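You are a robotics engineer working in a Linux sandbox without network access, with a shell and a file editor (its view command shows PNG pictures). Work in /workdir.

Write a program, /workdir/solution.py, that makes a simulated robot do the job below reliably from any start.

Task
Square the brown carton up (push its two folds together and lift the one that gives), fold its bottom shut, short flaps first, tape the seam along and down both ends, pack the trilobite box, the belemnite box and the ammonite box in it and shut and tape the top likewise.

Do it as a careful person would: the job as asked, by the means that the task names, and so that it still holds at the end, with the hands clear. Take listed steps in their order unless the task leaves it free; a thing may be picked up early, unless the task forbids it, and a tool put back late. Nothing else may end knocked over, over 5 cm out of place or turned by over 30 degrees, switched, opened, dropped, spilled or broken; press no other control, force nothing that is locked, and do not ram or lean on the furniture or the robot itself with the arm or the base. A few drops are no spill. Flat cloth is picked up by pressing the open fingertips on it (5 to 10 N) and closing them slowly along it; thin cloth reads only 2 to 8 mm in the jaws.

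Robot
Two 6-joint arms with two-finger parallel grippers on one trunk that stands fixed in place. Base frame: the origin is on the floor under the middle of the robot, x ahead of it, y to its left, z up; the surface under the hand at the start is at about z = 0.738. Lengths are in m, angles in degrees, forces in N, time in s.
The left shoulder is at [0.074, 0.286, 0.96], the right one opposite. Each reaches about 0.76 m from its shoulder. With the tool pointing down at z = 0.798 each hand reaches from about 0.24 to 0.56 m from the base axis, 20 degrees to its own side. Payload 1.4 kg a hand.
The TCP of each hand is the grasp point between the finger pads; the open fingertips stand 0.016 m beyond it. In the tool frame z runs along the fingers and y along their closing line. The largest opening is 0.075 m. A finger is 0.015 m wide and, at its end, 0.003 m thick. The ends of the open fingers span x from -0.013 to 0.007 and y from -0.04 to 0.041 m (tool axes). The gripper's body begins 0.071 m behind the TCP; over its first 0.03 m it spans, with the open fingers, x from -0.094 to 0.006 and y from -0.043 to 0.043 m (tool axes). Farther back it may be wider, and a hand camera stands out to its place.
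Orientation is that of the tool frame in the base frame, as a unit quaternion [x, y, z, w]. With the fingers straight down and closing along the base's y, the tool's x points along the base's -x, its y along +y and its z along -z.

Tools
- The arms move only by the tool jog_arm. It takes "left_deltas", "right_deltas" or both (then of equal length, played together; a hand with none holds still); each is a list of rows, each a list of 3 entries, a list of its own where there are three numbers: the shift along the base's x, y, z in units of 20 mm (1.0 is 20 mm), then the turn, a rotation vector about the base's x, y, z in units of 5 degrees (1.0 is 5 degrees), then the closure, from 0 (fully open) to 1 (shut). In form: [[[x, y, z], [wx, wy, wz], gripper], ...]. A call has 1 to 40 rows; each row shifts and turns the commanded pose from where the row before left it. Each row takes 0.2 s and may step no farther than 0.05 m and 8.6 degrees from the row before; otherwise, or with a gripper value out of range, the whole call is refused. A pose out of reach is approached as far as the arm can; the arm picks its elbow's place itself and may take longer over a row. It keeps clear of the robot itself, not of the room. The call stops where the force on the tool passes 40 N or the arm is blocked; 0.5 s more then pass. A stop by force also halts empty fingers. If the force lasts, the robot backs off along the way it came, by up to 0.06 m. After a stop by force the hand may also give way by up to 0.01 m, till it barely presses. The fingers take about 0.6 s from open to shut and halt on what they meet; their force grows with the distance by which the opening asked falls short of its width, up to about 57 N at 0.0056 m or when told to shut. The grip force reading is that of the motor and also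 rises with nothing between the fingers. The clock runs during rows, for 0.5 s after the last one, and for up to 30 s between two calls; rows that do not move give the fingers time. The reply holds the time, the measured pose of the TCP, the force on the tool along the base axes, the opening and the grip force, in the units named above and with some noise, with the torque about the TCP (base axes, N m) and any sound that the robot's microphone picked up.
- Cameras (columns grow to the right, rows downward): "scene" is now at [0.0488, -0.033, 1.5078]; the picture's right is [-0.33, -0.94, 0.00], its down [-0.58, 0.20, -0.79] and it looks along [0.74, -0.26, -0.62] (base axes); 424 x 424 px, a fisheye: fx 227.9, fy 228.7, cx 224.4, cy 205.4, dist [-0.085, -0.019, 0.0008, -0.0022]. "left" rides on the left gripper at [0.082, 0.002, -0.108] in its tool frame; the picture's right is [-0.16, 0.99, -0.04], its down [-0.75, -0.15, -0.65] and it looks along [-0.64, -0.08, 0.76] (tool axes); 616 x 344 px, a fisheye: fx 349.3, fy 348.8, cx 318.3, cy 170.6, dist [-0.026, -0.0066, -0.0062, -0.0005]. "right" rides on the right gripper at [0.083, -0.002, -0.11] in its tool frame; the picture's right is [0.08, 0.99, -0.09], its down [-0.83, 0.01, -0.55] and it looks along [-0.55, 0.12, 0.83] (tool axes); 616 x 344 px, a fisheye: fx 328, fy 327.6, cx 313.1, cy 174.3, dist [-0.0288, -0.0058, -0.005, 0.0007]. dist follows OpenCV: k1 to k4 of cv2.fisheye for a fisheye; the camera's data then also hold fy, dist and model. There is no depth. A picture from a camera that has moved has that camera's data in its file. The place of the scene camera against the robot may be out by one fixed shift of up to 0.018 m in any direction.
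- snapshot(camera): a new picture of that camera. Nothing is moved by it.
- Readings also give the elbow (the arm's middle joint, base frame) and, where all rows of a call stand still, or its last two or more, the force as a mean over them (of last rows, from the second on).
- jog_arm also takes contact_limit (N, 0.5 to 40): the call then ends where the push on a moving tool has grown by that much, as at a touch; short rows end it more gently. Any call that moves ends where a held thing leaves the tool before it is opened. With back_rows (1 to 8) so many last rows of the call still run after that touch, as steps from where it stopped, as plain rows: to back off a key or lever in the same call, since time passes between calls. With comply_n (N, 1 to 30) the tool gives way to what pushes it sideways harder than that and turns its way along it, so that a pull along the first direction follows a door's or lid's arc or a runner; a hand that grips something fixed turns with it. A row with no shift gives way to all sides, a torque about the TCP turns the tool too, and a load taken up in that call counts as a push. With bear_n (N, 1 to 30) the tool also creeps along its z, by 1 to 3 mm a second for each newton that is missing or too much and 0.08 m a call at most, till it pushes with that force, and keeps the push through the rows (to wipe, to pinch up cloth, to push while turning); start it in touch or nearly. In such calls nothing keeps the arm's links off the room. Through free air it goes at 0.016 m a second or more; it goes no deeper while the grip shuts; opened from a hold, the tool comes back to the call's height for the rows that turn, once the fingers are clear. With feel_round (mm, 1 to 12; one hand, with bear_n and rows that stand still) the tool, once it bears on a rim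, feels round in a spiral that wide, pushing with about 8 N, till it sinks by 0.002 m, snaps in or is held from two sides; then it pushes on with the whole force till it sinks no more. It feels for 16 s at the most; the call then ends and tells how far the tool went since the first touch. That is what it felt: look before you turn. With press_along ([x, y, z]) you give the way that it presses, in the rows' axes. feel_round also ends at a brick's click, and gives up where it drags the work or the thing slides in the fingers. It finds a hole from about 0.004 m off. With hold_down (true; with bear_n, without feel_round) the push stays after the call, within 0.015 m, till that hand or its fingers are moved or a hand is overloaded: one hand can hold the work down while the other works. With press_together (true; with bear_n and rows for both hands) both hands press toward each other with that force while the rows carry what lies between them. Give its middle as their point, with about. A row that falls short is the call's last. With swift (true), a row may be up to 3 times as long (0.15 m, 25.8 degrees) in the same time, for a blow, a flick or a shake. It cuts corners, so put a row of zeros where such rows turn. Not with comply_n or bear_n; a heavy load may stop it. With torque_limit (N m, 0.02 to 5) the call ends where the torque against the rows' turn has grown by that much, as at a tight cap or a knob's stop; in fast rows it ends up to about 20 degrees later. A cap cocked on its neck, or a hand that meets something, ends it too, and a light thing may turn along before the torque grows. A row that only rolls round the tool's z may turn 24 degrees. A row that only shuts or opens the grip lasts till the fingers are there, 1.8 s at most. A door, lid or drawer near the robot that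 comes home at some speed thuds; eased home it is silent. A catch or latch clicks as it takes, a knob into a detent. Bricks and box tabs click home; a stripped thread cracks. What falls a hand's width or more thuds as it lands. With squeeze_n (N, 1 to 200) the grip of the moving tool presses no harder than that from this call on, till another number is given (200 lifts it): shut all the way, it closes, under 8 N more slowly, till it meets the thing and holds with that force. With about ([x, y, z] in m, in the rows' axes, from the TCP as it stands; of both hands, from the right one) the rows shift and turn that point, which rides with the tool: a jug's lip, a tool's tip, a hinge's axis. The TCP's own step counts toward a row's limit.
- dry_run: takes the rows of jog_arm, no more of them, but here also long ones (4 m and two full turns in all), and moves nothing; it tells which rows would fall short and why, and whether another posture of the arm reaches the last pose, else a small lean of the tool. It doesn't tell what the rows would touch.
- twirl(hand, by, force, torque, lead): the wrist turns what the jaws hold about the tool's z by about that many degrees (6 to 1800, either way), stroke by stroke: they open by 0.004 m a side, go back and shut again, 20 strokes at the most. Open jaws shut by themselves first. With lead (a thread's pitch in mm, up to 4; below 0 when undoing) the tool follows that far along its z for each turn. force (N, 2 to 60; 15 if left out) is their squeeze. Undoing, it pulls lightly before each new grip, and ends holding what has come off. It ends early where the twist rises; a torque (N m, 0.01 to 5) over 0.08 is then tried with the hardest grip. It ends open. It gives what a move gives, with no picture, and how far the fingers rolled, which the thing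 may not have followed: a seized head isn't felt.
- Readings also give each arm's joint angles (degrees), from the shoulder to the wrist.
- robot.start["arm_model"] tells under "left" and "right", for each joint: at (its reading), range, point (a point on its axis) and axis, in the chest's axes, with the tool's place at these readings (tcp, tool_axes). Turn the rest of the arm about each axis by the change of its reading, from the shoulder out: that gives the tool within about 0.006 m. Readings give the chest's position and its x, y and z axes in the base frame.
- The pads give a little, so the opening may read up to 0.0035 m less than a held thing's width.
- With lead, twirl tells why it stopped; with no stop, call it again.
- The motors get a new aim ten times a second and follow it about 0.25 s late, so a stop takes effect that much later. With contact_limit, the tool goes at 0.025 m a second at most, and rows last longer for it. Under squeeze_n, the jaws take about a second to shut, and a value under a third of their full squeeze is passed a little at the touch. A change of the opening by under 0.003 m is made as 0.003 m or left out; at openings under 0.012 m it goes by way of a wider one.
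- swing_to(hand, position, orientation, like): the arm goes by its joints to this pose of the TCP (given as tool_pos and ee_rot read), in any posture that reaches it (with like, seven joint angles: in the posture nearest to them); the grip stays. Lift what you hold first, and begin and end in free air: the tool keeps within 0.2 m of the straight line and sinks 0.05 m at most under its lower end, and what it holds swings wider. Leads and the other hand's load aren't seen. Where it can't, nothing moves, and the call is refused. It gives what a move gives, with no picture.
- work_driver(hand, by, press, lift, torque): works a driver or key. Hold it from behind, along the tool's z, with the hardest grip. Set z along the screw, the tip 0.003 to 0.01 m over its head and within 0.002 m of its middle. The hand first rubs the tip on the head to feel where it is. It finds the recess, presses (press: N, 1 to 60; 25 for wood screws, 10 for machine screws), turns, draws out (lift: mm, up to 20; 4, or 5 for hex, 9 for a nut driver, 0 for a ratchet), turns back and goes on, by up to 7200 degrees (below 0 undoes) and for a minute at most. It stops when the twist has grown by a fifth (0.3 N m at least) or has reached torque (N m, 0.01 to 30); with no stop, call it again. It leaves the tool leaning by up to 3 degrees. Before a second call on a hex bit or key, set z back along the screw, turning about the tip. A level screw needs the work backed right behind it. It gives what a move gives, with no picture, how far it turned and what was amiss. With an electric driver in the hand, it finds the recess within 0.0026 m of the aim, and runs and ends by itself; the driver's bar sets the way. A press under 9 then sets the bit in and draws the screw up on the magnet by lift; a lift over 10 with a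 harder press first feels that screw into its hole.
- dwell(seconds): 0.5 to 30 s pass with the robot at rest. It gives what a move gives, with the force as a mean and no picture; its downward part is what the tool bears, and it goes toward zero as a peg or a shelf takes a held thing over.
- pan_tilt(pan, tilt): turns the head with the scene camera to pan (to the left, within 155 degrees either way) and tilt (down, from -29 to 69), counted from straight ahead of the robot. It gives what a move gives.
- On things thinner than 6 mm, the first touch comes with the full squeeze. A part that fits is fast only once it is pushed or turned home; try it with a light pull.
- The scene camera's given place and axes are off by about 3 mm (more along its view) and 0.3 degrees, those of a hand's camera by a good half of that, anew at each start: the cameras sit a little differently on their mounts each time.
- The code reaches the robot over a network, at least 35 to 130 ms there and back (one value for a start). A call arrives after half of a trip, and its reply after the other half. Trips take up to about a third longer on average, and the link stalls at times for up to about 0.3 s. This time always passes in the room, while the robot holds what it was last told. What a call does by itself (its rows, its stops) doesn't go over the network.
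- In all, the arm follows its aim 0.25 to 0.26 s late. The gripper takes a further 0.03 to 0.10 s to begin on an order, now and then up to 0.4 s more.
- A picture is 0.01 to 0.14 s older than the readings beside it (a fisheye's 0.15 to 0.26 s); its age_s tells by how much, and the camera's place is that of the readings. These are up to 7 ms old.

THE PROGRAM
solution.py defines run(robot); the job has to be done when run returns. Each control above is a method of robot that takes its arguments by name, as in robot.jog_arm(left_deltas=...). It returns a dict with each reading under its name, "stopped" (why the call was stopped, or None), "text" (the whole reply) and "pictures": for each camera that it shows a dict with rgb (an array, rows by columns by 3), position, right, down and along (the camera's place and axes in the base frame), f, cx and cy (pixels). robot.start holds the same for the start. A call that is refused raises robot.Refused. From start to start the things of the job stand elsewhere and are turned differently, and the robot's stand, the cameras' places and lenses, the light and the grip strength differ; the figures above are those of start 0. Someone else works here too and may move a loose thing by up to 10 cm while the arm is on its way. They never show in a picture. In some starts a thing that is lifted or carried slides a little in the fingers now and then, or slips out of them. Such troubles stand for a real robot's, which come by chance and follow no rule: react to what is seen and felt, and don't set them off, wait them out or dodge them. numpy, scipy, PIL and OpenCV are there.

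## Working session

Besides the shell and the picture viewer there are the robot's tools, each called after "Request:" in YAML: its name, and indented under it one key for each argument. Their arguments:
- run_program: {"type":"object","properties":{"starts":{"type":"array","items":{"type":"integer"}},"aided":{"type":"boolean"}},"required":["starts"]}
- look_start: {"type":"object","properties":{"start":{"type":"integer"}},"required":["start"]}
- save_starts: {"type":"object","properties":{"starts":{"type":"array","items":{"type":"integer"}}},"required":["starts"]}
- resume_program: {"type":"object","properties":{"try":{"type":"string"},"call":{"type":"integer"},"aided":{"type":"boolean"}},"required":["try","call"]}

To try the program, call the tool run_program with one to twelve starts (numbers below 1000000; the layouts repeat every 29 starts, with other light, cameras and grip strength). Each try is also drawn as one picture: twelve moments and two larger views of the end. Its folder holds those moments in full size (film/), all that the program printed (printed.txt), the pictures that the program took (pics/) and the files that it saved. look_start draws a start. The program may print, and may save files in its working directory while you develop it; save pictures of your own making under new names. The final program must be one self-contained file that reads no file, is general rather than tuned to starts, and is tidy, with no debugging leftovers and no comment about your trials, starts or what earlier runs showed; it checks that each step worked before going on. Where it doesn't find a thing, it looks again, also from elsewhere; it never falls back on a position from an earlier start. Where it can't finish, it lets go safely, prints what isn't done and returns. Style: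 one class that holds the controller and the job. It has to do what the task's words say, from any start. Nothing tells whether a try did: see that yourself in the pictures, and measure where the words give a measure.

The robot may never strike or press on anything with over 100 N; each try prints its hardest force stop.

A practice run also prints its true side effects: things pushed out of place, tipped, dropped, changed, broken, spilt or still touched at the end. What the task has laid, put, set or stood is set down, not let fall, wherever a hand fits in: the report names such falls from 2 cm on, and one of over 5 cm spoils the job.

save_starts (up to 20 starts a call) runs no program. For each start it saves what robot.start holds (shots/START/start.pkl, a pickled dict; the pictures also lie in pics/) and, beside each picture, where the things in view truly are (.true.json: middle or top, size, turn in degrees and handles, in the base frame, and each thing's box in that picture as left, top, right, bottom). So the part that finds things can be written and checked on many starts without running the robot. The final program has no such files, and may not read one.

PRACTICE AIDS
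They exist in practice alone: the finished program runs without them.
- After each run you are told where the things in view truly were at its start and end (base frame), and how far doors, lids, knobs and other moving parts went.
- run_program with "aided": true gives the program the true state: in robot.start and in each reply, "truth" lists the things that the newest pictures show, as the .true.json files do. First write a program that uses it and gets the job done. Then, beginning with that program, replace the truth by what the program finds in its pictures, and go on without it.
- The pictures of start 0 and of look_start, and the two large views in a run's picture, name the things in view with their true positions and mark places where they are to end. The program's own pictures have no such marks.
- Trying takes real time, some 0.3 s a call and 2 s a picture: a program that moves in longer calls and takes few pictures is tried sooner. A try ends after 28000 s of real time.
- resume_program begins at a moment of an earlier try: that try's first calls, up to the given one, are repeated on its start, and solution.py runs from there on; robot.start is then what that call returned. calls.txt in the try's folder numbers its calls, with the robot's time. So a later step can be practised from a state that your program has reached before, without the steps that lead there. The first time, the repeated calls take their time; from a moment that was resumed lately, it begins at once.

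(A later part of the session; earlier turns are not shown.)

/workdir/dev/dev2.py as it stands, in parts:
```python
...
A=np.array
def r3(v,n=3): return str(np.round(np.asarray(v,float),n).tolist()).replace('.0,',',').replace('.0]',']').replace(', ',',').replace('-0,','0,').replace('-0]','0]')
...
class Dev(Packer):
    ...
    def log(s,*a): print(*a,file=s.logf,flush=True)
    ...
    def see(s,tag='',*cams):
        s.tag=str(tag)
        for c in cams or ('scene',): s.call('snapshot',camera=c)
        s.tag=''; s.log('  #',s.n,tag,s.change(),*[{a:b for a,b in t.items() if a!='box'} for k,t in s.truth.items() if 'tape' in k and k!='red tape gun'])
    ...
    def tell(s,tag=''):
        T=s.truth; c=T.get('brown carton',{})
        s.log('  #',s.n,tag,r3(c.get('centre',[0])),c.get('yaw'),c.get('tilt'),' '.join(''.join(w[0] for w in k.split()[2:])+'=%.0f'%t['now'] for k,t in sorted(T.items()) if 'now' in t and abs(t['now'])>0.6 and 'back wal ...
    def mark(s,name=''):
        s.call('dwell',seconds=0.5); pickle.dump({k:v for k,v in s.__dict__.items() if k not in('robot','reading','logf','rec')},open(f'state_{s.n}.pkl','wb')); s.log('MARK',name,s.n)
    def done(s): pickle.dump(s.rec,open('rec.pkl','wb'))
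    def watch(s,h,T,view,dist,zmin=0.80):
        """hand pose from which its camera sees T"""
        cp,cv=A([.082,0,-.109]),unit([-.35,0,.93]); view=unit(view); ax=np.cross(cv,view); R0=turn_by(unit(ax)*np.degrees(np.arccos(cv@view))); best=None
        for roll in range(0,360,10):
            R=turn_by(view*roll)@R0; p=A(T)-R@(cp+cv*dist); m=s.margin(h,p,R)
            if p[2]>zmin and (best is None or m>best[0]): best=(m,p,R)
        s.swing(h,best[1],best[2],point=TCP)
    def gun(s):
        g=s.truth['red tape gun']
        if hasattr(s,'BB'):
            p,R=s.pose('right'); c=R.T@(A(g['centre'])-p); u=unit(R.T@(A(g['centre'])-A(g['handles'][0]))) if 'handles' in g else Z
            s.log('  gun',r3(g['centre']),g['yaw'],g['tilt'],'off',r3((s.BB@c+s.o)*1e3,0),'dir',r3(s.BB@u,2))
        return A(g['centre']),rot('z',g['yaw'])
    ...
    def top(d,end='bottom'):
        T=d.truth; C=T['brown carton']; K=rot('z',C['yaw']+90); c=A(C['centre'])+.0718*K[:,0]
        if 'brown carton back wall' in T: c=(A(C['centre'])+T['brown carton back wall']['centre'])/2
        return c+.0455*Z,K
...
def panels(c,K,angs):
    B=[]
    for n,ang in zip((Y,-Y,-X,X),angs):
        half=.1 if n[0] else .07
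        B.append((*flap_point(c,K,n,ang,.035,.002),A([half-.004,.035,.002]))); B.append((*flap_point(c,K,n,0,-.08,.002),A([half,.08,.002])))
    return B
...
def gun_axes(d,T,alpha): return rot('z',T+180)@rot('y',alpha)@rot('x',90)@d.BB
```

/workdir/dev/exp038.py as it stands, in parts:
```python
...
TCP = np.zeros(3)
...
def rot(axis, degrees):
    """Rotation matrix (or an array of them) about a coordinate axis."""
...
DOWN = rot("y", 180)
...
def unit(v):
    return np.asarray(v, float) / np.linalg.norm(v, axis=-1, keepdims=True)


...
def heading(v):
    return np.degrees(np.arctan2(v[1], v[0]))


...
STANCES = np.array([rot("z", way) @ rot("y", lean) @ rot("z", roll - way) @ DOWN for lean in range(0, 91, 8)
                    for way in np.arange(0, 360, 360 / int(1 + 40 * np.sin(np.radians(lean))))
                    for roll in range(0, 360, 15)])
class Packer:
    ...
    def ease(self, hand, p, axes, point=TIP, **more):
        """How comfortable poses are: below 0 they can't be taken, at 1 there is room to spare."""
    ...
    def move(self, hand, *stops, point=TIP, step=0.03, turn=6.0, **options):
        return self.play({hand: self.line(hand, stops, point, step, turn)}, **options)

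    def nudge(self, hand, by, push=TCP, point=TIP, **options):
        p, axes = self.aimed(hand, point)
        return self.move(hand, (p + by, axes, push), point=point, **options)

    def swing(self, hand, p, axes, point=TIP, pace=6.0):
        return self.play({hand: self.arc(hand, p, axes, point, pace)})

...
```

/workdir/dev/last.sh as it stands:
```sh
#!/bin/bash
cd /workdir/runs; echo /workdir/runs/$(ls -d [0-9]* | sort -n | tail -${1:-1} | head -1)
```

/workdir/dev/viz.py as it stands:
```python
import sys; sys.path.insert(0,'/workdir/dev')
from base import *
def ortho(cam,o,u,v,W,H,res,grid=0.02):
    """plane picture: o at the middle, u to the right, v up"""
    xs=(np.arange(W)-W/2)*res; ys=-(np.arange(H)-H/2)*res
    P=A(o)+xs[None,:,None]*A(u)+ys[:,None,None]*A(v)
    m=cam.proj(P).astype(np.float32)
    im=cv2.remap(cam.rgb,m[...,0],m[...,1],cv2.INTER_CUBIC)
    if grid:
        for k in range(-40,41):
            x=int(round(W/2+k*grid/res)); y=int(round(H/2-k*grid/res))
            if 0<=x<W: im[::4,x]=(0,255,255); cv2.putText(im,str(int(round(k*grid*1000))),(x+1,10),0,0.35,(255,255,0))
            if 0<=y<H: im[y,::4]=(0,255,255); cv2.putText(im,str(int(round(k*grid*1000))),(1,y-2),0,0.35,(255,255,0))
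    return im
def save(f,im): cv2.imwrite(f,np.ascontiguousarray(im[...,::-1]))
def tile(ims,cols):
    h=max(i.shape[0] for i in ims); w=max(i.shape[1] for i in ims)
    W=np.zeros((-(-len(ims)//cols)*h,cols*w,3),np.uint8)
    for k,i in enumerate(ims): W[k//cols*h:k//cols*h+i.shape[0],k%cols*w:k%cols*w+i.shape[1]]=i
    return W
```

```bash
cd /workdir && cat dev/dev2.py; cat dev/mk2.sh dev/lg; cat dev/fake.py; tail -80 solution.py
```

```text
import pickle, glob, time
A=np.array
def r3(v,n=3): return str(np.round(np.asarray(v,float),n).tolist()).replace('.0,',',').replace('.0]',']').replace(', ',',').replace('-0,','0,').replace('-0]','0]')
CAL={5:{'left':[0.32,-1.31,-0.24,4.69,-0.11,0,21.82,1.66,-4.79],'right':[-0.08,-0.52,-0.54,0.96,-0.19,0,4.95,0.05,1.36]},
     17:{'left':[0.7,-0.44,-0.66,-3.81,1.35,0,-14.71,-2.37,3.67],'right':[0.04,-0.23,-0.9,3.25,0.99,0,12.61,4.4,-0.32]}}
class Dev(Packer):
    def __init__(s,robot,run=None,n=None):
        s.n=0; s.truth={}; s.quiet=False; s.strict=True; s.ignore=set()
        super().__init__(robot)
        if run: s.__dict__.update(pickle.load(open(glob.glob(f'/workdir/runs/{run}*/state_{n}.pkl')[0],'rb')))
        s.logf=open('log.txt','w'); s.rec=[]; s.tag=''
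        for t in robot.start.get('truth') or []: s.truth[t['name']]=t
    def log(s,*a): print(*a,file=s.logf,flush=True)
    def call(s,name,**a):
        r=super().call(name,**a); s.n+=1
        for t in r.get('truth') or []: s.truth[t['name']]=t
        if name=='snapshot':
            c=a['camera']; d=r['pictures'][c]
            s.rec.append(dict(n=s.n,cam=c,tag=s.tag,pic=d,truth=dict(s.truth),q={h:s.joints(h) for h in SIDE},w={h:s.width(h) for h in SIDE},pose={h:s.pose(h) for h in SIDE},reading={k:v for k,v in s.reading.items() if k not in('pictures','text','truth')}))
            cv2.imwrite(f'v{s.n:03d}_{c}{"_"+s.tag if s.tag else ""}.png',d['rgb'][...,::-1])
        if name=='jog_arm':
            ex=' '.join(k[:24]+':'+str(v)[:60] for k,v in r.items() if not k.startswith(('left_','right_','chest','head','left joints','right joints')) and k not in('t','text','truth','pictures','stopped') and v and 'so far' not in k)
            s.extra=('STOP '+r['stopped'][10:110] if r['stopped'] else '')+ex
        return r
    def play(s,paths,**o):
        aims={h:p[-1] for h,p in paths.items()}; m={h:min(s.margin(h,a[0],a[1]) for a in p) for h,p in paths.items()}
        for k,t in s.truth.items():
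            if 'centre' in t and 'size' in t and 'brown' not in k and not(k=='red tape gun' and s.load['right'][0]) and k not in s.ignore: s.obstacles[k]=(A(t['centre']),rot('z',t['yaw']),A(t['size'])/2)
            else: s.obstacles.pop(k,0)
        warn={}; N=max(map(len,paths.values()))
        for i in list(range(0,N,2))+[N-1]:
            now={h:p[min(i,len(p)-1)] for h,p in paths.items()}
            for h,a in now.items():
                for k,g in s.gaps(h,a[0],a[1],opening=(1-s.closure[h])*.075,other=now.get('left' if h=='right' else 'right')).items():
                    if g<.004: warn[h[0]+':'+k]=min(warn.get(h[0]+':'+k,9),round(g*1e3))
        pre={h:(s.joints(h),s.goal[h].copy()) for h in paths}
        ok=super().play(paths,**o)
        if ok:
            with open('fric.txt','a') as ff:
                for h in paths: print(int(SIDE[h]),N,s.load[h][0],np.linalg.norm(s.aim[h][2]).round(1),*np.r_[s.joints(h)-pre[h][0],s.goal[h]-pre[h][1],s.slack[h],s.joints(h)-s.goal[h]].round(2),file=ff)
        if warn: s.extra+=' NEAR '+str(warn)
        s.extra+=s.change()
        s.log(('.' if s.quiet and not s.extra else '')+str(s.n),f"t{s.reading['t']:.0f}",' | '.join(f"{h[0]} {r3(s.pose(h,a[3])[0]*1e3,0)} e{r3((s.pose(h,a[3])[0]-a[0]-a[1]@a[3])*1e3,0)} F{r3(s.reading[h+'_ft_force'],0)} w{s.width(h)*1e3:.0f} q{r3(s.joints(h),0)}"+(f' MARGIN{m[h]:.0f}' if m[h]<0 else '') for h,a in aims.items()),s.extra)
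        if not ok and s.strict and 'contact_limit' not in o: s.see('fail','scene',*paths); s.done(); raise RuntimeError('stopped')
        return ok
    def cal(s,st):
        for h in SIDE: s.offset[h]=A(CAL[st][h][:6]); s.shift[h]=A(CAL[st][h][6:])/1e3; s.aim[h]=(*s.pose(h),np.zeros(3),TIP)
    def see(s,tag='',*cams):
        s.tag=str(tag)
        for c in cams or ('scene',): s.call('snapshot',camera=c)
        s.tag=''; s.log('  #',s.n,tag,s.change(),*[{a:b for a,b in t.items() if a!='box'} for k,t in s.truth.items() if 'tape' in k and k!='red tape gun'])
    def change(s):
        T=s.truth; c=T.get('brown carton')
        if not c: return ''
        now={'C':r3(np.r_[A(c['centre'])*1e3,c['yaw'],c['tilt']],0),**{''.join(w[0] for w in k.split()[2:]):'%.0f'%(t['now']+1e-3) for k,t in T.items() if 'now' in t and 'back wall' not in k and 'right wall' not in k}}
        now={k:v.replace('-0','0') for k,v in now.items()}; old=getattr(s,'shown',now); s.shown=now
        return ''.join(f' {k}={v}' for k,v in now.items() if old.get(k,'0')!=v)
    def tell(s,tag=''):
        T=s.truth; c=T.get('brown carton',{})
        s.log('  #',s.n,tag,r3(c.get('centre',[0])),c.get('yaw'),c.get('tilt'),' '.join(''.join(w[0] for w in k.split()[2:])+'=%.0f'%t['now'] for k,t in sorted(T.items()) if 'now' in t and abs(t['now'])>0.6 and 'back wall' not in k and 'right wall' not in k),*[{a:b for a,b in t.items() if a!='box'} for k,t in T.items() if 'tape' in k and k!='red tape gun'])
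    def mark(s,name=''):
        s.call('dwell',seconds=0.5); pickle.dump({k:v for k,v in s.__dict__.items() if k not in('robot','reading','logf','rec')},open(f'state_{s.n}.pkl','wb')); s.log('MARK',name,s.n)
    def done(s): pickle.dump(s.rec,open('rec.pkl','wb'))
    def watch(s,h,T,view,dist,zmin=0.80):
        """hand pose from which its camera sees T"""
        cp,cv=A([.082,0,-.109]),unit([-.35,0,.93]); view=unit(view); ax=np.cross(cv,view); R0=turn_by(unit(ax)*np.degrees(np.arccos(cv@view))); best=None
        for roll in range(0,360,10):
            R=turn_by(view*roll)@R0; p=A(T)-R@(cp+cv*dist); m=s.margin(h,p,R)
            if p[2]>zmin and (best is None or m>best[0]): best=(m,p,R)
        s.swing(h,best[1],best[2],point=TCP)
    def gun(s):
        g=s.truth['red tape gun']
        if hasattr(s,'BB'):
            p,R=s.pose('right'); c=R.T@(A(g['centre'])-p); u=unit(R.T@(A(g['centre'])-A(g['handles'][0]))) if 'handles' in g else Z
            s.log('  gun',r3(g['centre']),g['yaw'],g['tilt'],'off',r3((s.BB@c+s.o)*1e3,0),'dir',r3(s.BB@u,2))
        return A(g['centre']),rot('z',g['yaw'])
    def get_gun(d):
        h='right'; CG=A([.03,0,0]); d.quiet=True
        d.call('pan_tilt',pan=-35,tilt=58); d.see(); c,G=d.gun()
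        def take(c,G,u,B):
            R=G@B; o=A([u,-.0175,-.005]); p=c+G@o
            d.swing(h,p+.07*Z,R,TCP); d.move(h,(p,R),point=TCP,step=.012); d.settle(h); d.jaws(h,0)
            d.load[h]=(4.5,B.T@(CG-o)); return o
        BA=rot('y',-12)@DOWN; o=take(c,G,-.062,BA)
        d.nudge(h,.02*Z,step=.006)
        G2=rot('z',45); c2=c+[0,-.02,0]
        d.move(h,(c2+.02*Z,G2@BA),(c2,G2@BA),point=BA.T@-o,step=.006,turn=4)
        d.load[h]=(0,TCP); d.nudge(h,0*Z); d.jaws(h,.06); d.nudge(h,.09*Z); d.see('turned'); c,G=d.gun()
        BB=rot('y',-5)@DOWN@rot('z',180); o=take(c,G,-.045,BB)
        d.o,d.BB=o,BB; d.roller=BB.T@(A([.141,-.05,0])-o); d.gun()
        d.nudge(h,.12*Z,step=.01); d.see('up'); d.gun(); d.quiet=False
    def top(d,end='bottom'):
        T=d.truth; C=T['brown carton']; K=rot('z',C['yaw']+90); c=A(C['centre'])+.0718*K[:,0]
        if 'brown carton back wall' in T: c=(A(C['centre'])+T['brown carton back wall']['centre'])/2
        return c+.0455*Z,K
def flap_point(c,K,n,ang,rad,out=0.0):
    """n outward normal in carton axes (x short axis, y long axis)"""
    N=K@A(n,float); H=c+N*(.07 if n[0] else .1)-Z*(0 if n[0] else .0035); a=np.radians(ang)
    e=np.cos(a)*Z-np.sin(a)*N; o=np.cos(a)*N+np.sin(a)*Z
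    return H+rad*e+out*o,np.stack([np.cross(e,o),e,o],1)
def panels(c,K,angs):
    B=[]
    for n,ang in zip((Y,-Y,-X,X),angs):
        half=.1 if n[0] else .07
        B.append((*flap_point(c,K,n,ang,.035,.002),A([half-.004,.035,.002]))); B.append((*flap_point(c,K,n,0,-.08,.002),A([half,.08,.002])))
    return B
FLANKS=[(A([-.777,0,.629]),A([-.025,0,.001])),(A([0,.94,.34]),A([-.01,.009,-.003])),(A([0,-.94,.34]),A([-.01,-.009,-.003]))]
def plan_fold(d,c,K,i,angs,hands=('right',),inward=25,tol=18,offs=(0,),upto=(0,45,75)):
    n=(Y,-Y,-X,X)[i]; N=K@n; want=-np.cos(np.radians(inward))*Z-np.sin(np.radians(inward))*N; best=None
    for h in hands:
      for o in offs:
        for k,(nk,ck) in enumerate(FLANKS):
            off=np.degrees(np.arccos(np.clip(STANCES@nk@want,-1,1))); along=unit(A([-.01,0,.016])-ck)
            ok=(off<tol)&(np.abs(STANCES@along@N)>.55); S=STANCES[ok]; O=o*K[:,int(i>1)]
            if not len(S): continue
            e=np.min([d.ease(h,flap_point(c,K,n,a,.07,.003)[0]+O,S,ck,other=None if a<50 else False,work=[b for j,b in enumerate(panels(c,K,angs)) if j!=2*i]) for a in upto],0)
            j=np.argmax(e-off[ok]/40)
            if best is None or e[j]-off[ok][j]/40>best[0]: best=(e[j]-off[ok][j]/40,h,k,S[j],O,e[j],off[ok][j],o)
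    d.log('!',i,best[1:3],r3(best[5:],2),r3(best[3][:,2],2),r3(best[3][:,0],2)); return best[1:5]
def gun_axes(d,T,alpha): return rot('z',T+180)@rot('y',alpha)@rot('x',90)@d.BB
#!/bin/bash
cd /workdir; (cat src/*.py dev/dev2.py; cat) > solution.py; python3 -c "import solution"
#!/bin/bash
cd $(/workdir/dev/last.sh ${2:-1}); sed -E 's/ q\[[^]]*\]//g' log.txt | grep -E "${1:-.}" | cut -c1-220; tail -n 4 printed.txt | cut -c1-300
#!/usr/bin/env python3
"""fake.py start|runNNN : plays solution.py on a perfect kinematic robot, prints warnings"""
import sys,os,json,pickle,glob,numpy as np; sys.path.insert(0,'/workdir'); os.makedirs('/tmp/fake',exist_ok=True); os.chdir('/tmp/fake')
import solution as S
from scipy.spatial.transform import Rotation as Rot
class Fake:
    Refused=ValueError
    def __init__(s,run):
        rec=pickle.load(open(glob.glob(f'/workdir/runs/{run}*/rec.pkl')[0],'rb')); n=int(sys.argv[2]) if len(sys.argv)>2 else 0
        e=([x for x in rec if x['n']<=n] or rec[:1])[-1]; s.r=dict(e['reading'],truth=list(e['truth'].values()),stopped=None); s.pic=e['pic']; s.start=dict(s.r)
        s.c={h:(np.array(s.r[h+'_tool_pos']),S.from_quaternion(s.r[h+'_ee_rot'])) for h in S.SIDE}
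        if n: s.c=pickle.load(open(glob.glob(f'/workdir/runs/{run}*/state_{n}.pkl')[0],'rb'))['sent']
    def jog_arm(s,**a):
        for h in S.SIDE:
            for d,w,g in a.get(h+'_deltas',[]):
                p,R=s.c[h]; s.c[h]=p,R=p+np.array(d)*.02,S.turn_by(np.array(w)*5)@R
                s.r.update({h+'_tool_pos':p,h+'_ee_rot':Rot.from_matrix(R).as_quat(),h+'_joint angles':np.insert(S.inverse(h,p,R),2,0),h+'_grip_width':.075*(1-g)})
        return dict(s.r)
    def snapshot(s,camera): return dict(pictures={camera:s.pic})
    def __getattr__(s,k): return lambda **a: dict(s.r)
S.Packer.miss=lambda *a,**k:np.zeros(3)
S.run(Fake(sys.argv[1]))
import re; last=None
for l in open('log.txt'):
    k=re.findall(r"'(\w:[^']*)'|(MARGIN)",l)
    if l.startswith('!'): print(l.rstrip())
    elif k and k!=last: print(re.sub(r' [eF]\[[^]]*\]','',l.rstrip())[:230])
    if not l.startswith(' '): last=k
    def change(s):
        T=s.truth; c=T.get('brown carton')
        if not c: return ''
        now={'C':r3(np.r_[A(c['centre'])*1e3,c['yaw'],c['tilt']],0),**{''.join(w[0] for w in k.split()[2:]):'%.0f'%(t['now']+1e-3) for k,t in T.items() if 'now' in t and 'back wall' not in k and 'right wall' not in k}}
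        now={k:v.replace('-0','0') for k,v in now.items()}; old=getattr(s,'shown',now); s.shown=now
        return ''.join(f' {k}={v}' for k,v in now.items() if old.get(k,'0')!=v)
    def tell(s,tag=''):
        T=s.truth; c=T.get('brown carton',{})
        s.log('  #',s.n,tag,r3(c.get('centre',[0])),c.get('yaw'),c.get('tilt'),' '.join(''.join(w[0] for w in k.split()[2:])+'=%.0f'%t['now'] for k,t in sorted(T.items()) if 'now' in t and abs(t['now'])>0.6 and 'back wall' not in k and 'right wall' not in k),*[{a:b for a,b in t.items() if a!='box'} for k,t in T.items() if 'tape' in k and k!='red tape gun'])
    def mark(s,name=''):
        s.call('dwell',seconds=0.5); pickle.dump({k:v for k,v in s.__dict__.items() if k not in('robot','reading','logf','rec')},open(f'state_{s.n}.pkl','wb')); s.log('MARK',name,s.n)
    def done(s): pickle.dump(s.rec,open('rec.pkl','wb'))
    def watch(s,h,T,view,dist,zmin=0.80):
        """hand pose from which its camera sees T"""
        cp,cv=A([.082,0,-.109]),unit([-.35,0,.93]); view=unit(view); ax=np.cross(cv,view); R0=turn_by(unit(ax)*np.degrees(np.arccos(cv@view))); best=None
        for roll in range(0,360,10):
            R=turn_by(view*roll)@R0; p=A(T)-R@(cp+cv*dist); m=s.margin(h,p,R)
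            if p[2]>zmin and (best is None or m>best[0]): best=(m,p,R)
        s.swing(h,best[1],best[2],point=TCP)
    def gun(s):
        g=s.truth['red tape gun']
        if hasattr(s,'BB'):
            p,R=s.pose('right'); c=R.T@(A(g['centre'])-p); u=unit(R.T@(A(g['centre'])-A(g['handles'][0]))) if 'handles' in g else Z
            s.log('  gun',r3(g['centre']),g['yaw'],g['tilt'],'off',r3((s.BB@c+s.o)*1e3,0),'dir',r3(s.BB@u,2))
        return A(g['centre']),rot('z',g['yaw'])
    def get_gun(d):
        h='right'; CG=A([.03,0,0]); d.quiet=True
        d.call('pan_tilt',pan=-35,tilt=58); d.see(); c,G=d.gun()
        def take(c,G,u,B):
            R=G@B; o=A([u,-.0175,-.005]); p=c+G@o
            d.swing(h,p+.07*Z,R,TCP); d.move(h,(p,R),point=TCP,step=.012); d.settle(h); d.jaws(h,0)
            d.load[h]=(4.5,B.T@(CG-o)); return o
        BA=rot('y',-12)@DOWN; o=take(c,G,-.062,BA)
        d.nudge(h,.02*Z,step=.006)
        G2=rot('z',45); c2=c+[0,-.02,0]
        d.move(h,(c2+.02*Z,G2@BA),(c2,G2@BA),point=BA.T@-o,step=.006,turn=4)
        d.load[h]=(0,TCP); d.nudge(h,0*Z); d.jaws(h,.06); d.nudge(h,.09*Z); d.see('turned'); c,G=d.gun()
        BB=rot('y',-5)@DOWN@rot('z',180); o=take(c,G,-.045,BB)
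        d.o,d.BB=o,BB; d.roller=BB.T@(A([.141,-.05,0])-o); d.gun()
        d.nudge(h,.12*Z,step=.01); d.see('up'); d.gun(); d.quiet=False
    def top(d,end='bottom'):
        T=d.truth; C=T['brown carton']; K=rot('z',C['yaw']+90); c=A(C['centre'])+.0718*K[:,0]
        if 'brown carton back wall' in T: c=(A(C['centre'])+T['brown carton back wall']['centre'])/2
        return c+.0455*Z,K
def flap_point(c,K,n,ang,rad,out=0.0):
    """n outward normal in carton axes (x short axis, y long axis)"""
    N=K@A(n,float); H=c+N*(.07 if n[0] else .1)-Z*(0 if n[0] else .0035); a=np.radians(ang)
    e=np.cos(a)*Z-np.sin(a)*N; o=np.cos(a)*N+np.sin(a)*Z
    return H+rad*e+out*o,np.stack([np.cross(e,o),e,o],1)
def panels(c,K,angs):
    B=[]
    for n,ang in zip((Y,-Y,-X,X),angs):
        half=.1 if n[0] else .07
        B.append((*flap_point(c,K,n,ang,.035,.002),A([half-.004,.035,.002]))); B.append((*flap_point(c,K,n,0,-.08,.002),A([half,.08,.002])))
    return B
FLANKS=[(A([-.777,0,.629]),A([-.025,0,.001])),(A([0,.94,.34]),A([-.01,.009,-.003])),(A([0,-.94,.34]),A([-.01,-.009,-.003]))]
def plan_fold(d,c,K,i,angs,hands=('right',),inward=25,tol=18,offs=(0,),upto=(0,45,75)):
    n=(Y,-Y,-X,X)[i]; N=K@n; want=-np.cos(np.radians(inward))*Z-np.sin(np.radians(inward))*N; best=None
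    for h in hands:
      for o in offs:
        for k,(nk,ck) in enumerate(FLANKS):
            off=np.degrees(np.arccos(np.clip(STANCES@nk@want,-1,1))); along=unit(A([-.01,0,.016])-ck)
            ok=(off<tol)&(np.abs(STANCES@along@N)>.55); S=STANCES[ok]; O=o*K[:,int(i>1)]
            if not len(S): continue
            e=np.min([d.ease(h,flap_point(c,K,n,a,.07,.003)[0]+O,S,ck,other=None if a<50 else False,work=[b for j,b in enumerate(panels(c,K,angs)) if j!=2*i]) for a in upto],0)
            j=np.argmax(e-off[ok]/40)
            if best is None or e[j]-off[ok][j]/40>best[0]: best=(e[j]-off[ok][j]/40,h,k,S[j],O,e[j],off[ok][j],o)
    d.log('!',i,best[1:3],r3(best[5:],2),r3(best[3][:,2],2),r3(best[3][:,0],2)); return best[1:5]
def gun_axes(d,T,alpha): return rot('z',T+180)@rot('y',alpha)@rot('x',90)@d.BB
def run(robot):
    d=Dev(robot,'040',158); l,r='left','right'
    c,K=d.top(); T=heading(K[:,1]); a=K[:,1]; ro=d.roller
    P=lambda y,z:c+y*a+z*Z
    d.swing(r,P(-.19,.0),gun_axes(d,T,85),ro,pace=4); d.see('up',r); d.gun()
    d.move(r,(P(-.14,-.045),gun_axes(d,T,85)),point=ro,step=.01); d.settle(r,point=ro,within=.003); d.see('near','scene',r); d.gun(); d.mark()
    d.move(r,(P(-.116,-.045),gun_axes(d,T,85),3*a),point=ro,step=.005); d.see('wall','scene',r); d.gun()
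    d.move(r,(P(-.116,0),gun_axes(d,T,85),3*a),point=ro,step=.005); d.see('edge','scene',r); d.gun()
    d.move(r,(P(-.111,.014),gun_axes(d,T,85),2*a-3*Z),(P(-.095,.016),gun_axes(d,T,80),-6*Z),(P(-.05,.016),gun_axes(d,T,70),-6*Z),point=ro,step=.005); d.see('top','scene',r,l); d.gun()
    d.move(r,(P(0,.016),gun_axes(d,T,70),-6*Z),point=ro,step=.005); d.see('mid','scene',r,l); d.gun()
    d.mark(); d.done()
```

```bash
cd /workdir && ls runs | tail -4; ls runs/041*/ runs/041*/film; cat runs/041*/log.txt | cut -c1-250
```

```text
038_start17
039_start17
040_start17
041_start17
runs/041_start17/:
calls.txt
film
film.png
fric.txt
log.txt
pics
printed.txt
rec.pkl
solution.py
state_165.pkl
state_180.pkl
v160_right_up.png
v163_scene_near.png
v164_right_near.png
v167_scene_wall.png
v168_right_wall.png
v170_scene_edge.png
v171_right_edge.png
v173_scene_top.png
v174_right_top.png
v175_left_top.png
v177_scene_mid.png
v178_right_mid.png
v179_left_mid.png

runs/041_start17/film:
00_153s.png
01_164s.png
02_174s.png
03_185s.png
04_196s.png
05_211s.png
06_214s.png
07_217s.png
08_220s.png
09_224s.png
10_227s.png
11_228s.png
159 t211 r [509,-373,910] e[-2,5,0] F[4,-1,-3] w22 q[-19,-9,125,-25,70,-6] 
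  # 160 up 
  gun [0.513,-0.417,1.065] -68.0 92 off [-11,5,-1] dir [0.98,0.21,-0.05]
161 t214 r [506,-325,863] e[-4,3,-2] F[-1,-1,-1] w22 q[-9,-9,136,-36,79,-6] 
162 t214 r [509,-330,863] e[-1,-2,-1] F[0,1,-1] w22 q[-10,-9,136,-37,80,-6] 
  # 164 near 
  gun [0.513,-0.368,1.019] -66.0 93 off [-11,2,-3] dir [0.98,0.21,-0.05]
MARK  165
166 t217 r [512,-293,868] e[3,11,3] F[4,-4,-4] w22 q[-4,-9,136,-37,83,-4]  C=[436,-190,864,-88,90] btf=1
  # 168 wall 
  gun [0.515,-0.341,1.02] -58.0 93 off [-8,6,-2] dir [0.98,0.21,-0.04]
169 t220 r [512,-277,917] e[3,27,8] F[-2,-2,-6] w22 q[-4,-14,129,-27,82,-2] 
  # 171 edge  bbf=89
  gun [0.513,-0.326,1.068] -26.0 94 off [-9,2,-2] dir [0.98,0.2,-0.05]
172 t224 r [498,-247,912] e[-10,-9,-13] F[-3,-2,0] w22 q[21,-9,124,-22,111,-19] heard:rip, rip C=[435,-190,864,-88,90] bbf=90 ftf=1
  # 175 top 
  gun [0.506,-0.242,1.073] -88.0 90 off [-10,5,-1] dir [0.98,0.2,-0.04]
176 t227 r [497,-200,913] e[-10,-12,-13] F[-3,-3,1] w22 q[30,-5,120,-23,120,-18] heard:rip, rip
  # 179 mid 
  gun [0.505,-0.193,1.073] -88.0 90 off [-10,5,-1] dir [0.98,0.2,-0.04]
MARK  180
```

View /workdir/runs/041_start17/film/11_228s.png

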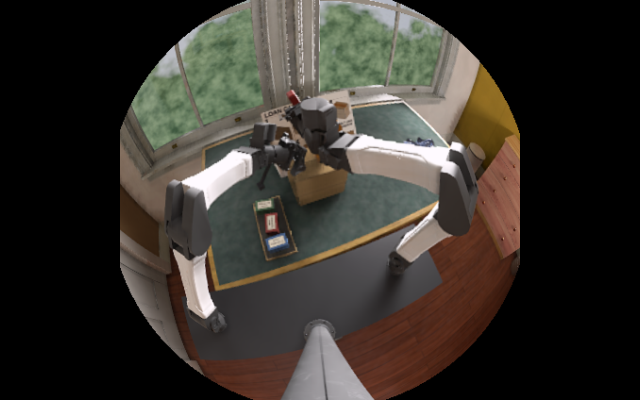

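```bash
cd /workdir && cat <<'EOF' | dev/mk2.sh
def run(robot):
    d=Dev(robot,'041',180); l,r='left','right'; d.strict=False
    c,K=d.top(); T=heading(K[:,1]); a=K[:,1]; ro=d.roller
    P=lambda y,z,x=0:c+y*a+z*Z+x*K[:,0]
    d.nudge(l,.0*Z); d.nudge(l,.04*Z+.03*a); d.see('rel',l); d.tell()
    d.nudge(l,.04*Z+.12*a)
    d.swing(l,A([.30,-.02,.99]),rot('z',-45)@rot('y',-60)@DOWN@rot('z',0),TCP); d.see('side',l,'scene'); d.tell()
    d.mark()
    d.move(r,(P(0,.05),gun_axes(d,T,70)),point=ro,step=.005); d.see('lift',l); d.tell(); d.gun()
    d.move(r,(P(0.06,.05),gun_axes(d,T,45)),point=ro,step=.005); d.see('span',l); d.tell(); d.gun()
    d.done()
EOF
python3 dev/fake.py 041 180
```

```text
(no output)
```

```bash
cd /workdir && python3 - <<'EOF'
import re
s=open('dev/dev2.py').read()
i=s.index("    def watch(s,h,T"); j=s.index("    def gun(s):")
s=s[:i]+'''    def watch(s,h,T,view,dist,work=()):
        """hand pose from which its camera sees T"""
        cp,cv=A([.082,0,-.109]),unit([-.38,0,.92]); view=unit(view)
        off=np.degrees(np.arccos(np.clip(STANCES@cv@view,-1,1))); S=STANCES[off<25]; off=off[off<25]
        pt=cp+cv*dist; e=s.ease(h,A(T),S,pt,work=work); j=np.argmax(e-off/40)
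        s.log('! watch',r3([e[j],off[j]],2),r3(A(T)-S[j]@pt))
        s.swing(h,A(T),S[j],point=pt)
'''+s[j:]
open('dev/dev2.py','w').write(s)
EOF
cat <<'EOF' | dev/mk2.sh
def run(robot):
    d=Dev(robot,'041',180); l,r='left','right'; d.strict=False
    c,K=d.top(); T=heading(K[:,1]); a=K[:,1]; ro=d.roller
    P=lambda y,z,x=0:c+y*a+z*Z+x*K[:,0]
    d.nudge(l,.0*Z); d.nudge(l,.04*Z+.03*a); d.see('rel',l); d.tell()
    d.nudge(l,.04*Z+.12*a)
    d.watch(l,P(-.02,0),[.8,-.25,-.5],.27,work=panels(c,K,[90]*4)); d.see('side',l,'scene'); d.tell()
    d.mark()
    d.move(r,(P(0,.05),gun_axes(d,T,70)),point=ro,step=.005); d.see('lift',l); d.tell(); d.gun()
    d.move(r,(P(0.06,.05),gun_axes(d,T,45)),point=ro,step=.005); d.see('span',l); d.tell(); d.gun()
    d.done()
EOF
python3 dev/fake.py 041 180
```

```text
! watch [1,6.17] [0.38,-0.182,0.966]
185 t227 l [506,-212,908] w66 q[71,54,69,9,151,-95] heard:rip, rip NEAR {'l:arm': -12}
```

```bash
cd /workdir && sed -i 's/\[.8,-.25,-.5\],.27/[.65,-.6,-.45],.30/' solution.py && python3 dev/fake.py 041 180
```

```text
! watch [1,2.06] [0.427,-0.079,0.988]
191 t227 r [512,-125,984] w0 q[49,15,97,-27,141,-44] heard:rip, rip NEAR {'r:arm': -18}
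```

```bash
cd /workdir && sed -i 's/\[.65,-.6,-.45\],.30/[.55,-.75,-.4],.40/' solution.py && python3 dev/fake.py 041 180
```

```text
! watch [1,1.06] [0.34,-0.03,1.024]
```

Request:
resume_program:
  try: "041_start17"
  call: 180
  aided: true

```text
start 17: the program ran to its end; ended at 243 s after 12 calls; force stops 0; side effects: loan gun is still touched; picture: runs/042_start17/film.png
truly, at the start (base frame, m): brown carton middle [0.4, -0.171, 0.749], turned -100.0 degrees; trilobite box middle [0.297, 0.035, 0.773], turned 91.0 degrees; brown carton inside top [0.361, -0.163, 0.821], turned -100.0 degrees; belemnite box middle [0.461, 0.043, 0.773], turned -99.0 degrees; ammonite box middle [0.377, 0.035, 0.773], turned 169.0 degrees; brown carton front bottom flap middle [0.32, -0.156, 0.749], turned to 0.0 degrees (shut 90.0, open 0.0); brown carton left bottom flap middle [0.329, -0.127, 0.755], turned to 0.0 degrees (shut 90.0, open 0.0); brown carton back bottom flap middle [0.295, -0.294, 0.758], turned to 0.0 degrees (shut 90.0, open 0.0); brown carton left wall middle [0.405, -0.141, 0.755], turned to 2.0 degrees (shut 90.0, open 0.0); brown carton back wall middle [0.375, -0.308, 0.758], turned to 178.0 degrees (shut 90.0, open 0.0); brown carton front top flap middle [0.48, -0.185, 0.749], turned to 0.0 degrees (shut 90.0, open 0.0); brown carton left top flap middle [0.481, -0.155, 0.755], turned to 0.0 degrees (shut 90.0, open 0.0); brown carton back top flap middle [0.455, -0.323, 0.758], turned to 0.0 degrees (shut 90.0, open 0.0); loan board middle [0.377, 0.035, 0.753], turned 90.0 degrees; carton leaflet middle [0.721, -0.25, 0.88], turned -82.0 degrees; red tape gun middle [0.407, -0.552, 0.776], turned -6.0 degrees
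truly, at the end (base frame, m): brown carton middle [0.435, -0.19, 0.864], turned -88.0 degrees; trilobite box middle [0.297, 0.035, 0.773], turned 91.0 degrees; brown carton inside top [0.507, -0.188, 0.903], turned -88.0 degrees; belemnite box middle [0.461, 0.043, 0.773], turned -99.0 degrees; ammonite box middle [0.377, 0.035, 0.773], turned 169.0 degrees; red tape gun middle [0.501, -0.084, 1.105], turned -85.0 degrees; brown carton left bottom flap middle [0.505, -0.122, 0.906], turned to 90.0 degrees (shut 90.0, open 0.0); brown carton left wall middle [0.504, -0.086, 0.864], turned to 90.0 degrees (shut 90.0, open 0.0); brown carton front bottom flap middle [0.471, -0.189, 0.909], turned to 90.3 degrees (shut 90.0, open 0.0); brown carton back bottom flap middle [0.543, -0.187, 0.909], turned to 90.1 degrees (shut 90.0, open 0.0); loan board middle [0.377, 0.035, 0.753], turned 90.0 degrees; brown carton left top flap middle [0.504, -0.087, 0.786], turned to 1.3 degrees (shut 90.0, open 0.0); brown carton front top flap middle [0.435, -0.19, 0.783], turned to 0.7 degrees (shut 90.0, open 0.0); brown carton back wall middle [0.579, -0.186, 0.864], turned to 90.0 degrees (shut 90.0, open 0.0); carton leaflet middle [0.721, -0.25, 0.88], turned -82.0 degrees
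truly, parts that move: brown carton front bottom flap turns from 90 (shut) to 0 (open) degrees: 0 at the start, 0 to 90.3 on the way, 90.3 at the end; brown carton left bottom flap turns from 90 (shut) to 0 (open) degrees: 0 at the start, 0 to 90 on the way, 90 at the end; brown carton back bottom flap turns from 90 (shut) to 0 (open) degrees: 0 at the start, 0 to 90.2 on the way, 90.1 at the end; brown carton left wall turns from 90 (shut) to 0 (open) degrees: 2 at the start, 2 to 90 on the way, 90 at the end; brown carton back wall turns from 90 (shut) to 0 (open) degrees: 178 at the start, 90 to 178 on the way, 90 at the end; brown carton front top flap turns from 90 (shut) to 0 (open) degrees: 0 at the start, 0 to 0.7 on the way, 0.7 at the end; brown carton left top flap turns from 90 (shut) to 0 (open) degrees: 0 at the start, 0 to 1.3 on the way, 1.3 at the end; brown carton back top flap turns from 90 (shut) to 0 (open) degrees: 0 at the start, 0 to 0.9 on the way, 0.9 at the end
```

```bash
cd /workdir && dev/lg; cat dev/crop.py | head -20; ls runs/042*/; python3 dev/crop.py 2 1 'runs/042*/v*left*.png:0,0,616,344'
```

```text
181 t230 l [501,-128,923] e[-3,-8,7] F[2,-2,0] w66 
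182 t231 l [509,-89,957] e[6,2,2] F[4,-2,2] w66 
  # 183 rel 
  # 183  [0.435,-0.19,0.864] -88.0 90 bbf=90 btf=1 fbf=90 ftf=1 lbf=90 ltf=1 lw=90 rbf=90
184 t233 l [504,33,997] e[6,3,1] F[5,-2,1] w66 
! watch [1,1.06] [0.34,-0.03,1.024]
185 t236 l [503,-210,905] e[-5,-2,-4] F[2,-3,1] w66 
  # 187 side 
  # 187  [0.435,-0.19,0.864] -88.0 90 bbf=90 btf=1 fbf=90 ftf=1 lbf=90 ltf=1 lw=90 rbf=90
MARK  188
189 t240 r [508,-190,962] e[1,-2,2] F[1,-1,-6] w22 
  # 190 lift 
  # 190  [0.435,-0.19,0.864] -88.0 90 bbf=90 btf=1 fbf=90 ftf=1 lbf=90 ltf=1 lw=90 rbf=90
  gun [0.508,-0.186,1.12] -80.0 93 off [-9,1,-1] dir [0.98,0.21,-0.05]
191 t242 r [501,-138,958] e[-3,-10,-2] F[-3,-3,-6] w22 right hand out of reach,:row 10 (row 10: the arm would meet the other arm; short by 0
  # 192 span 
  # 192  [0.435,-0.19,0.864] -88.0 90 bbf=90 btf=1 fbf=90 ftf=1 lbf=90 ltf=1 lw=90 rbf=90
  gun [0.501,-0.083,1.105] -85.0 92 off [-7,3,0] dir [0.98,0.21,-0.03]
#!/usr/bin/env python3
"""crop.py cols scale  glob:x,y,w,h ...  (hand pictures are turned by 180 first) -> /tmp/a.png"""
import sys,glob,cv2,subprocess; sys.path.insert(0,'/workdir/dev')
from viz import tile
D=subprocess.check_output('/workdir/dev/last.sh').decode().strip(); ims=[]
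for a in sys.argv[3:]:
    g,b=a.split(':'); b=[float(v) for v in b.split(',')]; x,y,w,h=map(int,b[:4]); k=b[4] if len(b)>4 else float(sys.argv[2])
    for f in sorted(glob.glob(g if '/' in g else D+'/'+g)):
        im=cv2.imread(f); im=im if 'scene' in f else im[::-1,::-1]
        im=cv2.resize(im[y:y+h,x:x+w],None,fx=k,fy=k,interpolation=cv2.INTER_CUBIC if k>1 else cv2.INTER_AREA); cv2.putText(im,f.split('/')[-1][1:-4].replace('_scene',''),(2,12),0,0.45,(0,255,255)); ims.append(im)
cv2.imwrite('/tmp/a.png',tile(ims,int(sys.argv[1])))
calls.txt
film
film.png
fric.txt
log.txt
pics
printed.txt
rec.pkl
solution.py
state_188.pkl
v183_left_rel.png
v186_left_side.png
v187_scene_side.png
v190_left_lift.png
v192_left_span.png
```

View /tmp/a.png

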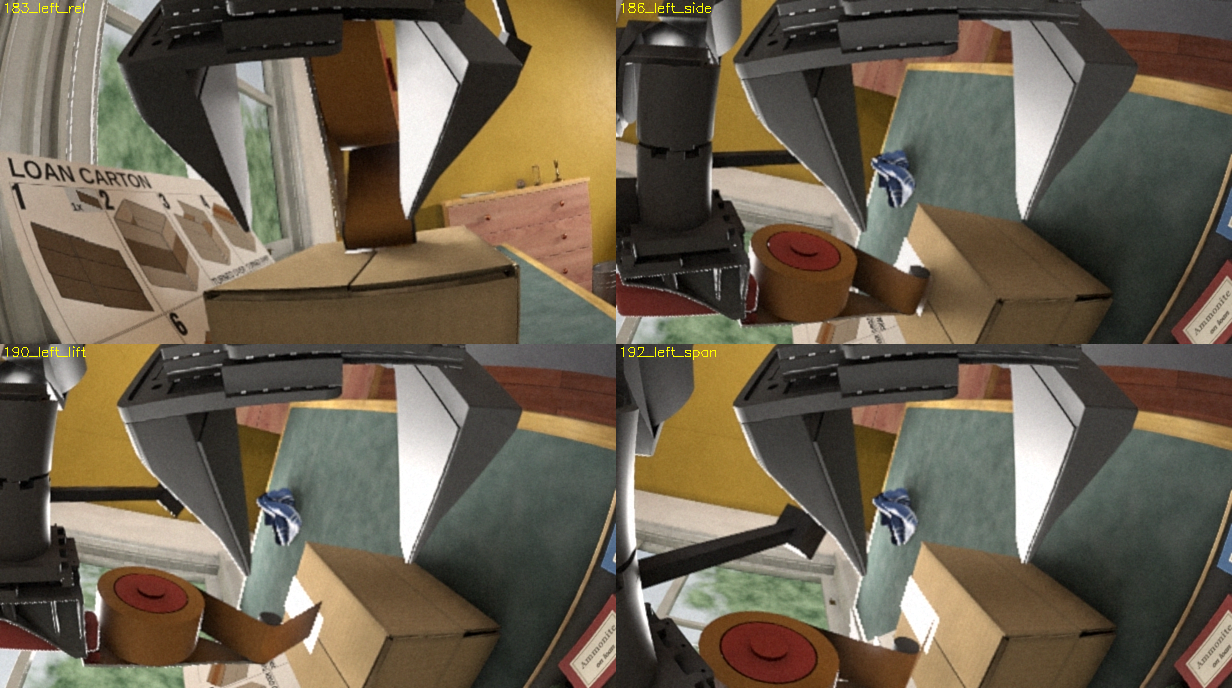

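```bash
cd /workdir
cat <<'EOF' | dev/mk2.sh
def run(robot):
    d=Dev(robot,'042',188); l,r='left','right'; d.strict=False
    c,K=d.top(); T=heading(K[:,1]); a=K[:,1]; ro=d.roller+d.BB.T@[-.009,.003,0]
    P=lambda y,z,x=0:c+y*a+z*Z+x*K[:,0]
    G=lambda al:gun_axes(d,T,al)
    d.nudge(l,[-.03,.2,.05]); d.watch(l,P(.1,0),[-.05,-.8,-.5],.45); d.see('a',l)
    d.move(r,(P(.06,.016),G(40),-5*Z),point=ro,step=.005,turn=3); d.see('b',l); d.gun()
    d.move(r,(P(.098,.016),G(15),-4*Z),point=ro,step=.005,turn=3); d.see('c',l,'scene'); d.gun(); d.mark()
    d.move(r,(P(.112,.012),G(5),-2*Z),(P(.118,0),G(0),-.5*a),point=ro,step=.004,turn=3); d.see('d',l,'scene'); d.gun()
    d.move(r,(P(.116,-.045),G(-3),-.5*a),point=ro,step=.004,turn=3); d.see('e',l,'scene'); d.gun(); d.mark()
    for al in (10,20,35):
        d.move(r,(P(.116,-.045),G(al),-.5*a),point=ro,step=.004,turn=3); d.see(al,l); d.gun()
    d.move(r,(P(.15,-.045),G(35)),point=ro,step=.004,turn=3); d.see('off',l,'scene'); d.gun()
    d.done()
EOF
python3 dev/fake.py 042 188
```

```text
189 t236 l [326,157,1028] w66 q[37,-40,143,24,96,-87] MARGIN-6
! watch [1,10.52] [0.442,0.174,1.082]
190 t236 l [502,-89,907] w66 q[8,2,93,55,52,-100] MARGIN-4
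211 t236 r [501,-36,881] w0 q[59,44,84,-40,151,-53]  NEAR {'r:arm': -7}
```

```bash
cd /workdir && sed -i 's/d.nudge(l,\[-.03,.2,.05\]); d.watch(l,P(.1,0),\[-.05,-.8,-.5\],.45)/d.nudge(l,[.06,.2,.03]); d.watch(l,P(.1,0),[-.2,-.9,-.35],.52)/' solution.py && python3 dev/fake.py 042 188
```

```text
! watch [1,23.57] [0.409,0.24,1.097]
```

Request:
resume_program:
  try: "042_start17"
  call: 188
  aided: true

```text
start 17: the program ran to its end; ended at 265 s after 25 calls; force stops 0; side effects: loan gun is still touched; picture: runs/043_start17/film.png
truly, at the start (base frame, m): brown carton middle [0.4, -0.171, 0.749], turned -100.0 degrees; trilobite box middle [0.297, 0.035, 0.773], turned 91.0 degrees; brown carton inside top [0.361, -0.163, 0.821], turned -100.0 degrees; belemnite box middle [0.461, 0.043, 0.773], turned -99.0 degrees; ammonite box middle [0.377, 0.035, 0.773], turned 169.0 degrees; brown carton front bottom flap middle [0.32, -0.156, 0.749], turned to 0.0 degrees (shut 90.0, open 0.0); brown carton left bottom flap middle [0.329, -0.127, 0.755], turned to 0.0 degrees (shut 90.0, open 0.0); brown carton back bottom flap middle [0.295, -0.294, 0.758], turned to 0.0 degrees (shut 90.0, open 0.0); brown carton left wall middle [0.405, -0.141, 0.755], turned to 2.0 degrees (shut 90.0, open 0.0); brown carton back wall middle [0.375, -0.308, 0.758], turned to 178.0 degrees (shut 90.0, open 0.0); brown carton front top flap middle [0.48, -0.185, 0.749], turned to 0.0 degrees (shut 90.0, open 0.0); brown carton left top flap middle [0.481, -0.155, 0.755], turned to 0.0 degrees (shut 90.0, open 0.0); brown carton back top flap middle [0.455, -0.323, 0.758], turned to 0.0 degrees (shut 90.0, open 0.0); loan board middle [0.377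, 0.035, 0.753], turned 90.0 degrees; carton leaflet middle [0.721, -0.25, 0.88], turned -82.0 degrees; red tape gun middle [0.407, -0.552, 0.776], turned -6.0 degrees
truly, at the end (base frame, m): brown carton middle [0.435, -0.205, 0.864], turned -87.0 degrees; trilobite box middle [0.297, 0.035, 0.773], turned 91.0 degrees; brown carton inside top [0.507, -0.202, 0.903], turned -87.0 degrees; belemnite box middle [0.461, 0.043, 0.773], turned -99.0 degrees; ammonite box middle [0.377, 0.035, 0.773], turned 169.0 degrees; red tape gun middle [0.5, 0.043, 0.99], turned -86.0 degrees; brown carton left wall middle [0.502, -0.1, 0.864], turned to 90.0 degrees (shut 90.0, open 0.0); loan board middle [0.377, 0.035, 0.753], turned 90.0 degrees; brown carton left top flap middle [0.502, -0.101, 0.786], turned to 1.3 degrees (shut 90.0, open 0.0); brown carton back bottom flap middle [0.543, -0.2, 0.909], turned to 90.1 degrees (shut 90.0, open 0.0); brown carton front bottom flap middle [0.471, -0.204, 0.909], turned to 90.3 degrees (shut 90.0, open 0.0); brown carton back top flap middle [0.578, -0.199, 0.783], turned to 0.9 degrees (shut 90.0, open 0.0); brown carton front top flap middle [0.436, -0.205, 0.783], turned to 0.7 degrees (shut 90.0, open 0.0); carton leaflet middle [0.721, -0.25, 0.88], turned -82.0 degrees
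truly, parts that move: brown carton front bottom flap turns from 90 (shut) to 0 (open) degrees: 0 at the start, 0 to 90.3 on the way, 90.3 at the end; brown carton left bottom flap turns from 90 (shut) to 0 (open) degrees: 0 at the start, 0 to 90 on the way, 90 at the end; brown carton back bottom flap turns from 90 (shut) to 0 (open) degrees: 0 at the start, 0 to 90.2 on the way, 90.1 at the end; brown carton left wall turns from 90 (shut) to 0 (open) degrees: 2 at the start, 2 to 90 on the way, 90 at the end; brown carton back wall turns from 90 (shut) to 0 (open) degrees: 178 at the start, 90 to 178 on the way, 90 at the end; brown carton front top flap turns from 90 (shut) to 0 (open) degrees: 0 at the start, 0 to 0.7 on the way, 0.7 at the end; brown carton left top flap turns from 90 (shut) to 0 (open) degrees: 0 at the start, 0 to 1.3 on the way, 1.3 at the end; brown carton back top flap turns from 90 (shut) to 0 (open) degrees: 0 at the start, 0 to 0.9 on the way, 0.9 at the end
```

```bash
cd /workdir && dev/lg | grep -v gun; python3 dev/crop.py 3 0.66 'runs/043*/v*left*.png:0,0,616,344'
```

```text
189 t240 l [416,166,1054] e[5,6,7] F[2,-2,0] w66 
! watch [1,23.57] [0.409,0.24,1.097]
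190 t243 l [505,-85,904] e[1,3,-6] F[-3,-2,-2] w66 
  # 191 a 
192 t247 r [498,-134,921] e[-7,-6,-4] F[-2,-3,1] w22 heard:rip, rip
  # 193 b 
194 t249 r [499,-93,920] e[-5,-3,-6] F[-2,-5,0] w22 heard:rip
  # 196 c 
MARK  197
198 t253 r [497,-74,915] e[-6,-4,6] F[-2,-6,-1] w22  C=[435,-191,864,-88,90]
  # 200 d 
201 t256 r [497,-75,873] e[-6,-3,8] F[-3,-6,-1] w22  C=[435,-201,864,-88,90]
  # 203 e 
MARK  204
205 t259 r [500,-78,866] e[-3,-6,1] F[2,5,-8] w22  C=[435,-204,864,-87,90]
  # 206 10 
207 t260 r [500,-79,864] e[-3,-6,-1] F[2,5,-7] w22 
  # 208 20 
209 t262 r [501,-81,868] e[-2,-9,3] F[3,5,-5] w22  C=[435,-205,864,-87,90]
  # 210 35 
211 t265 r [500,-40,871] e[-2,-2,6] F[-4,-6,-3] w22 
  # 213 off 
```

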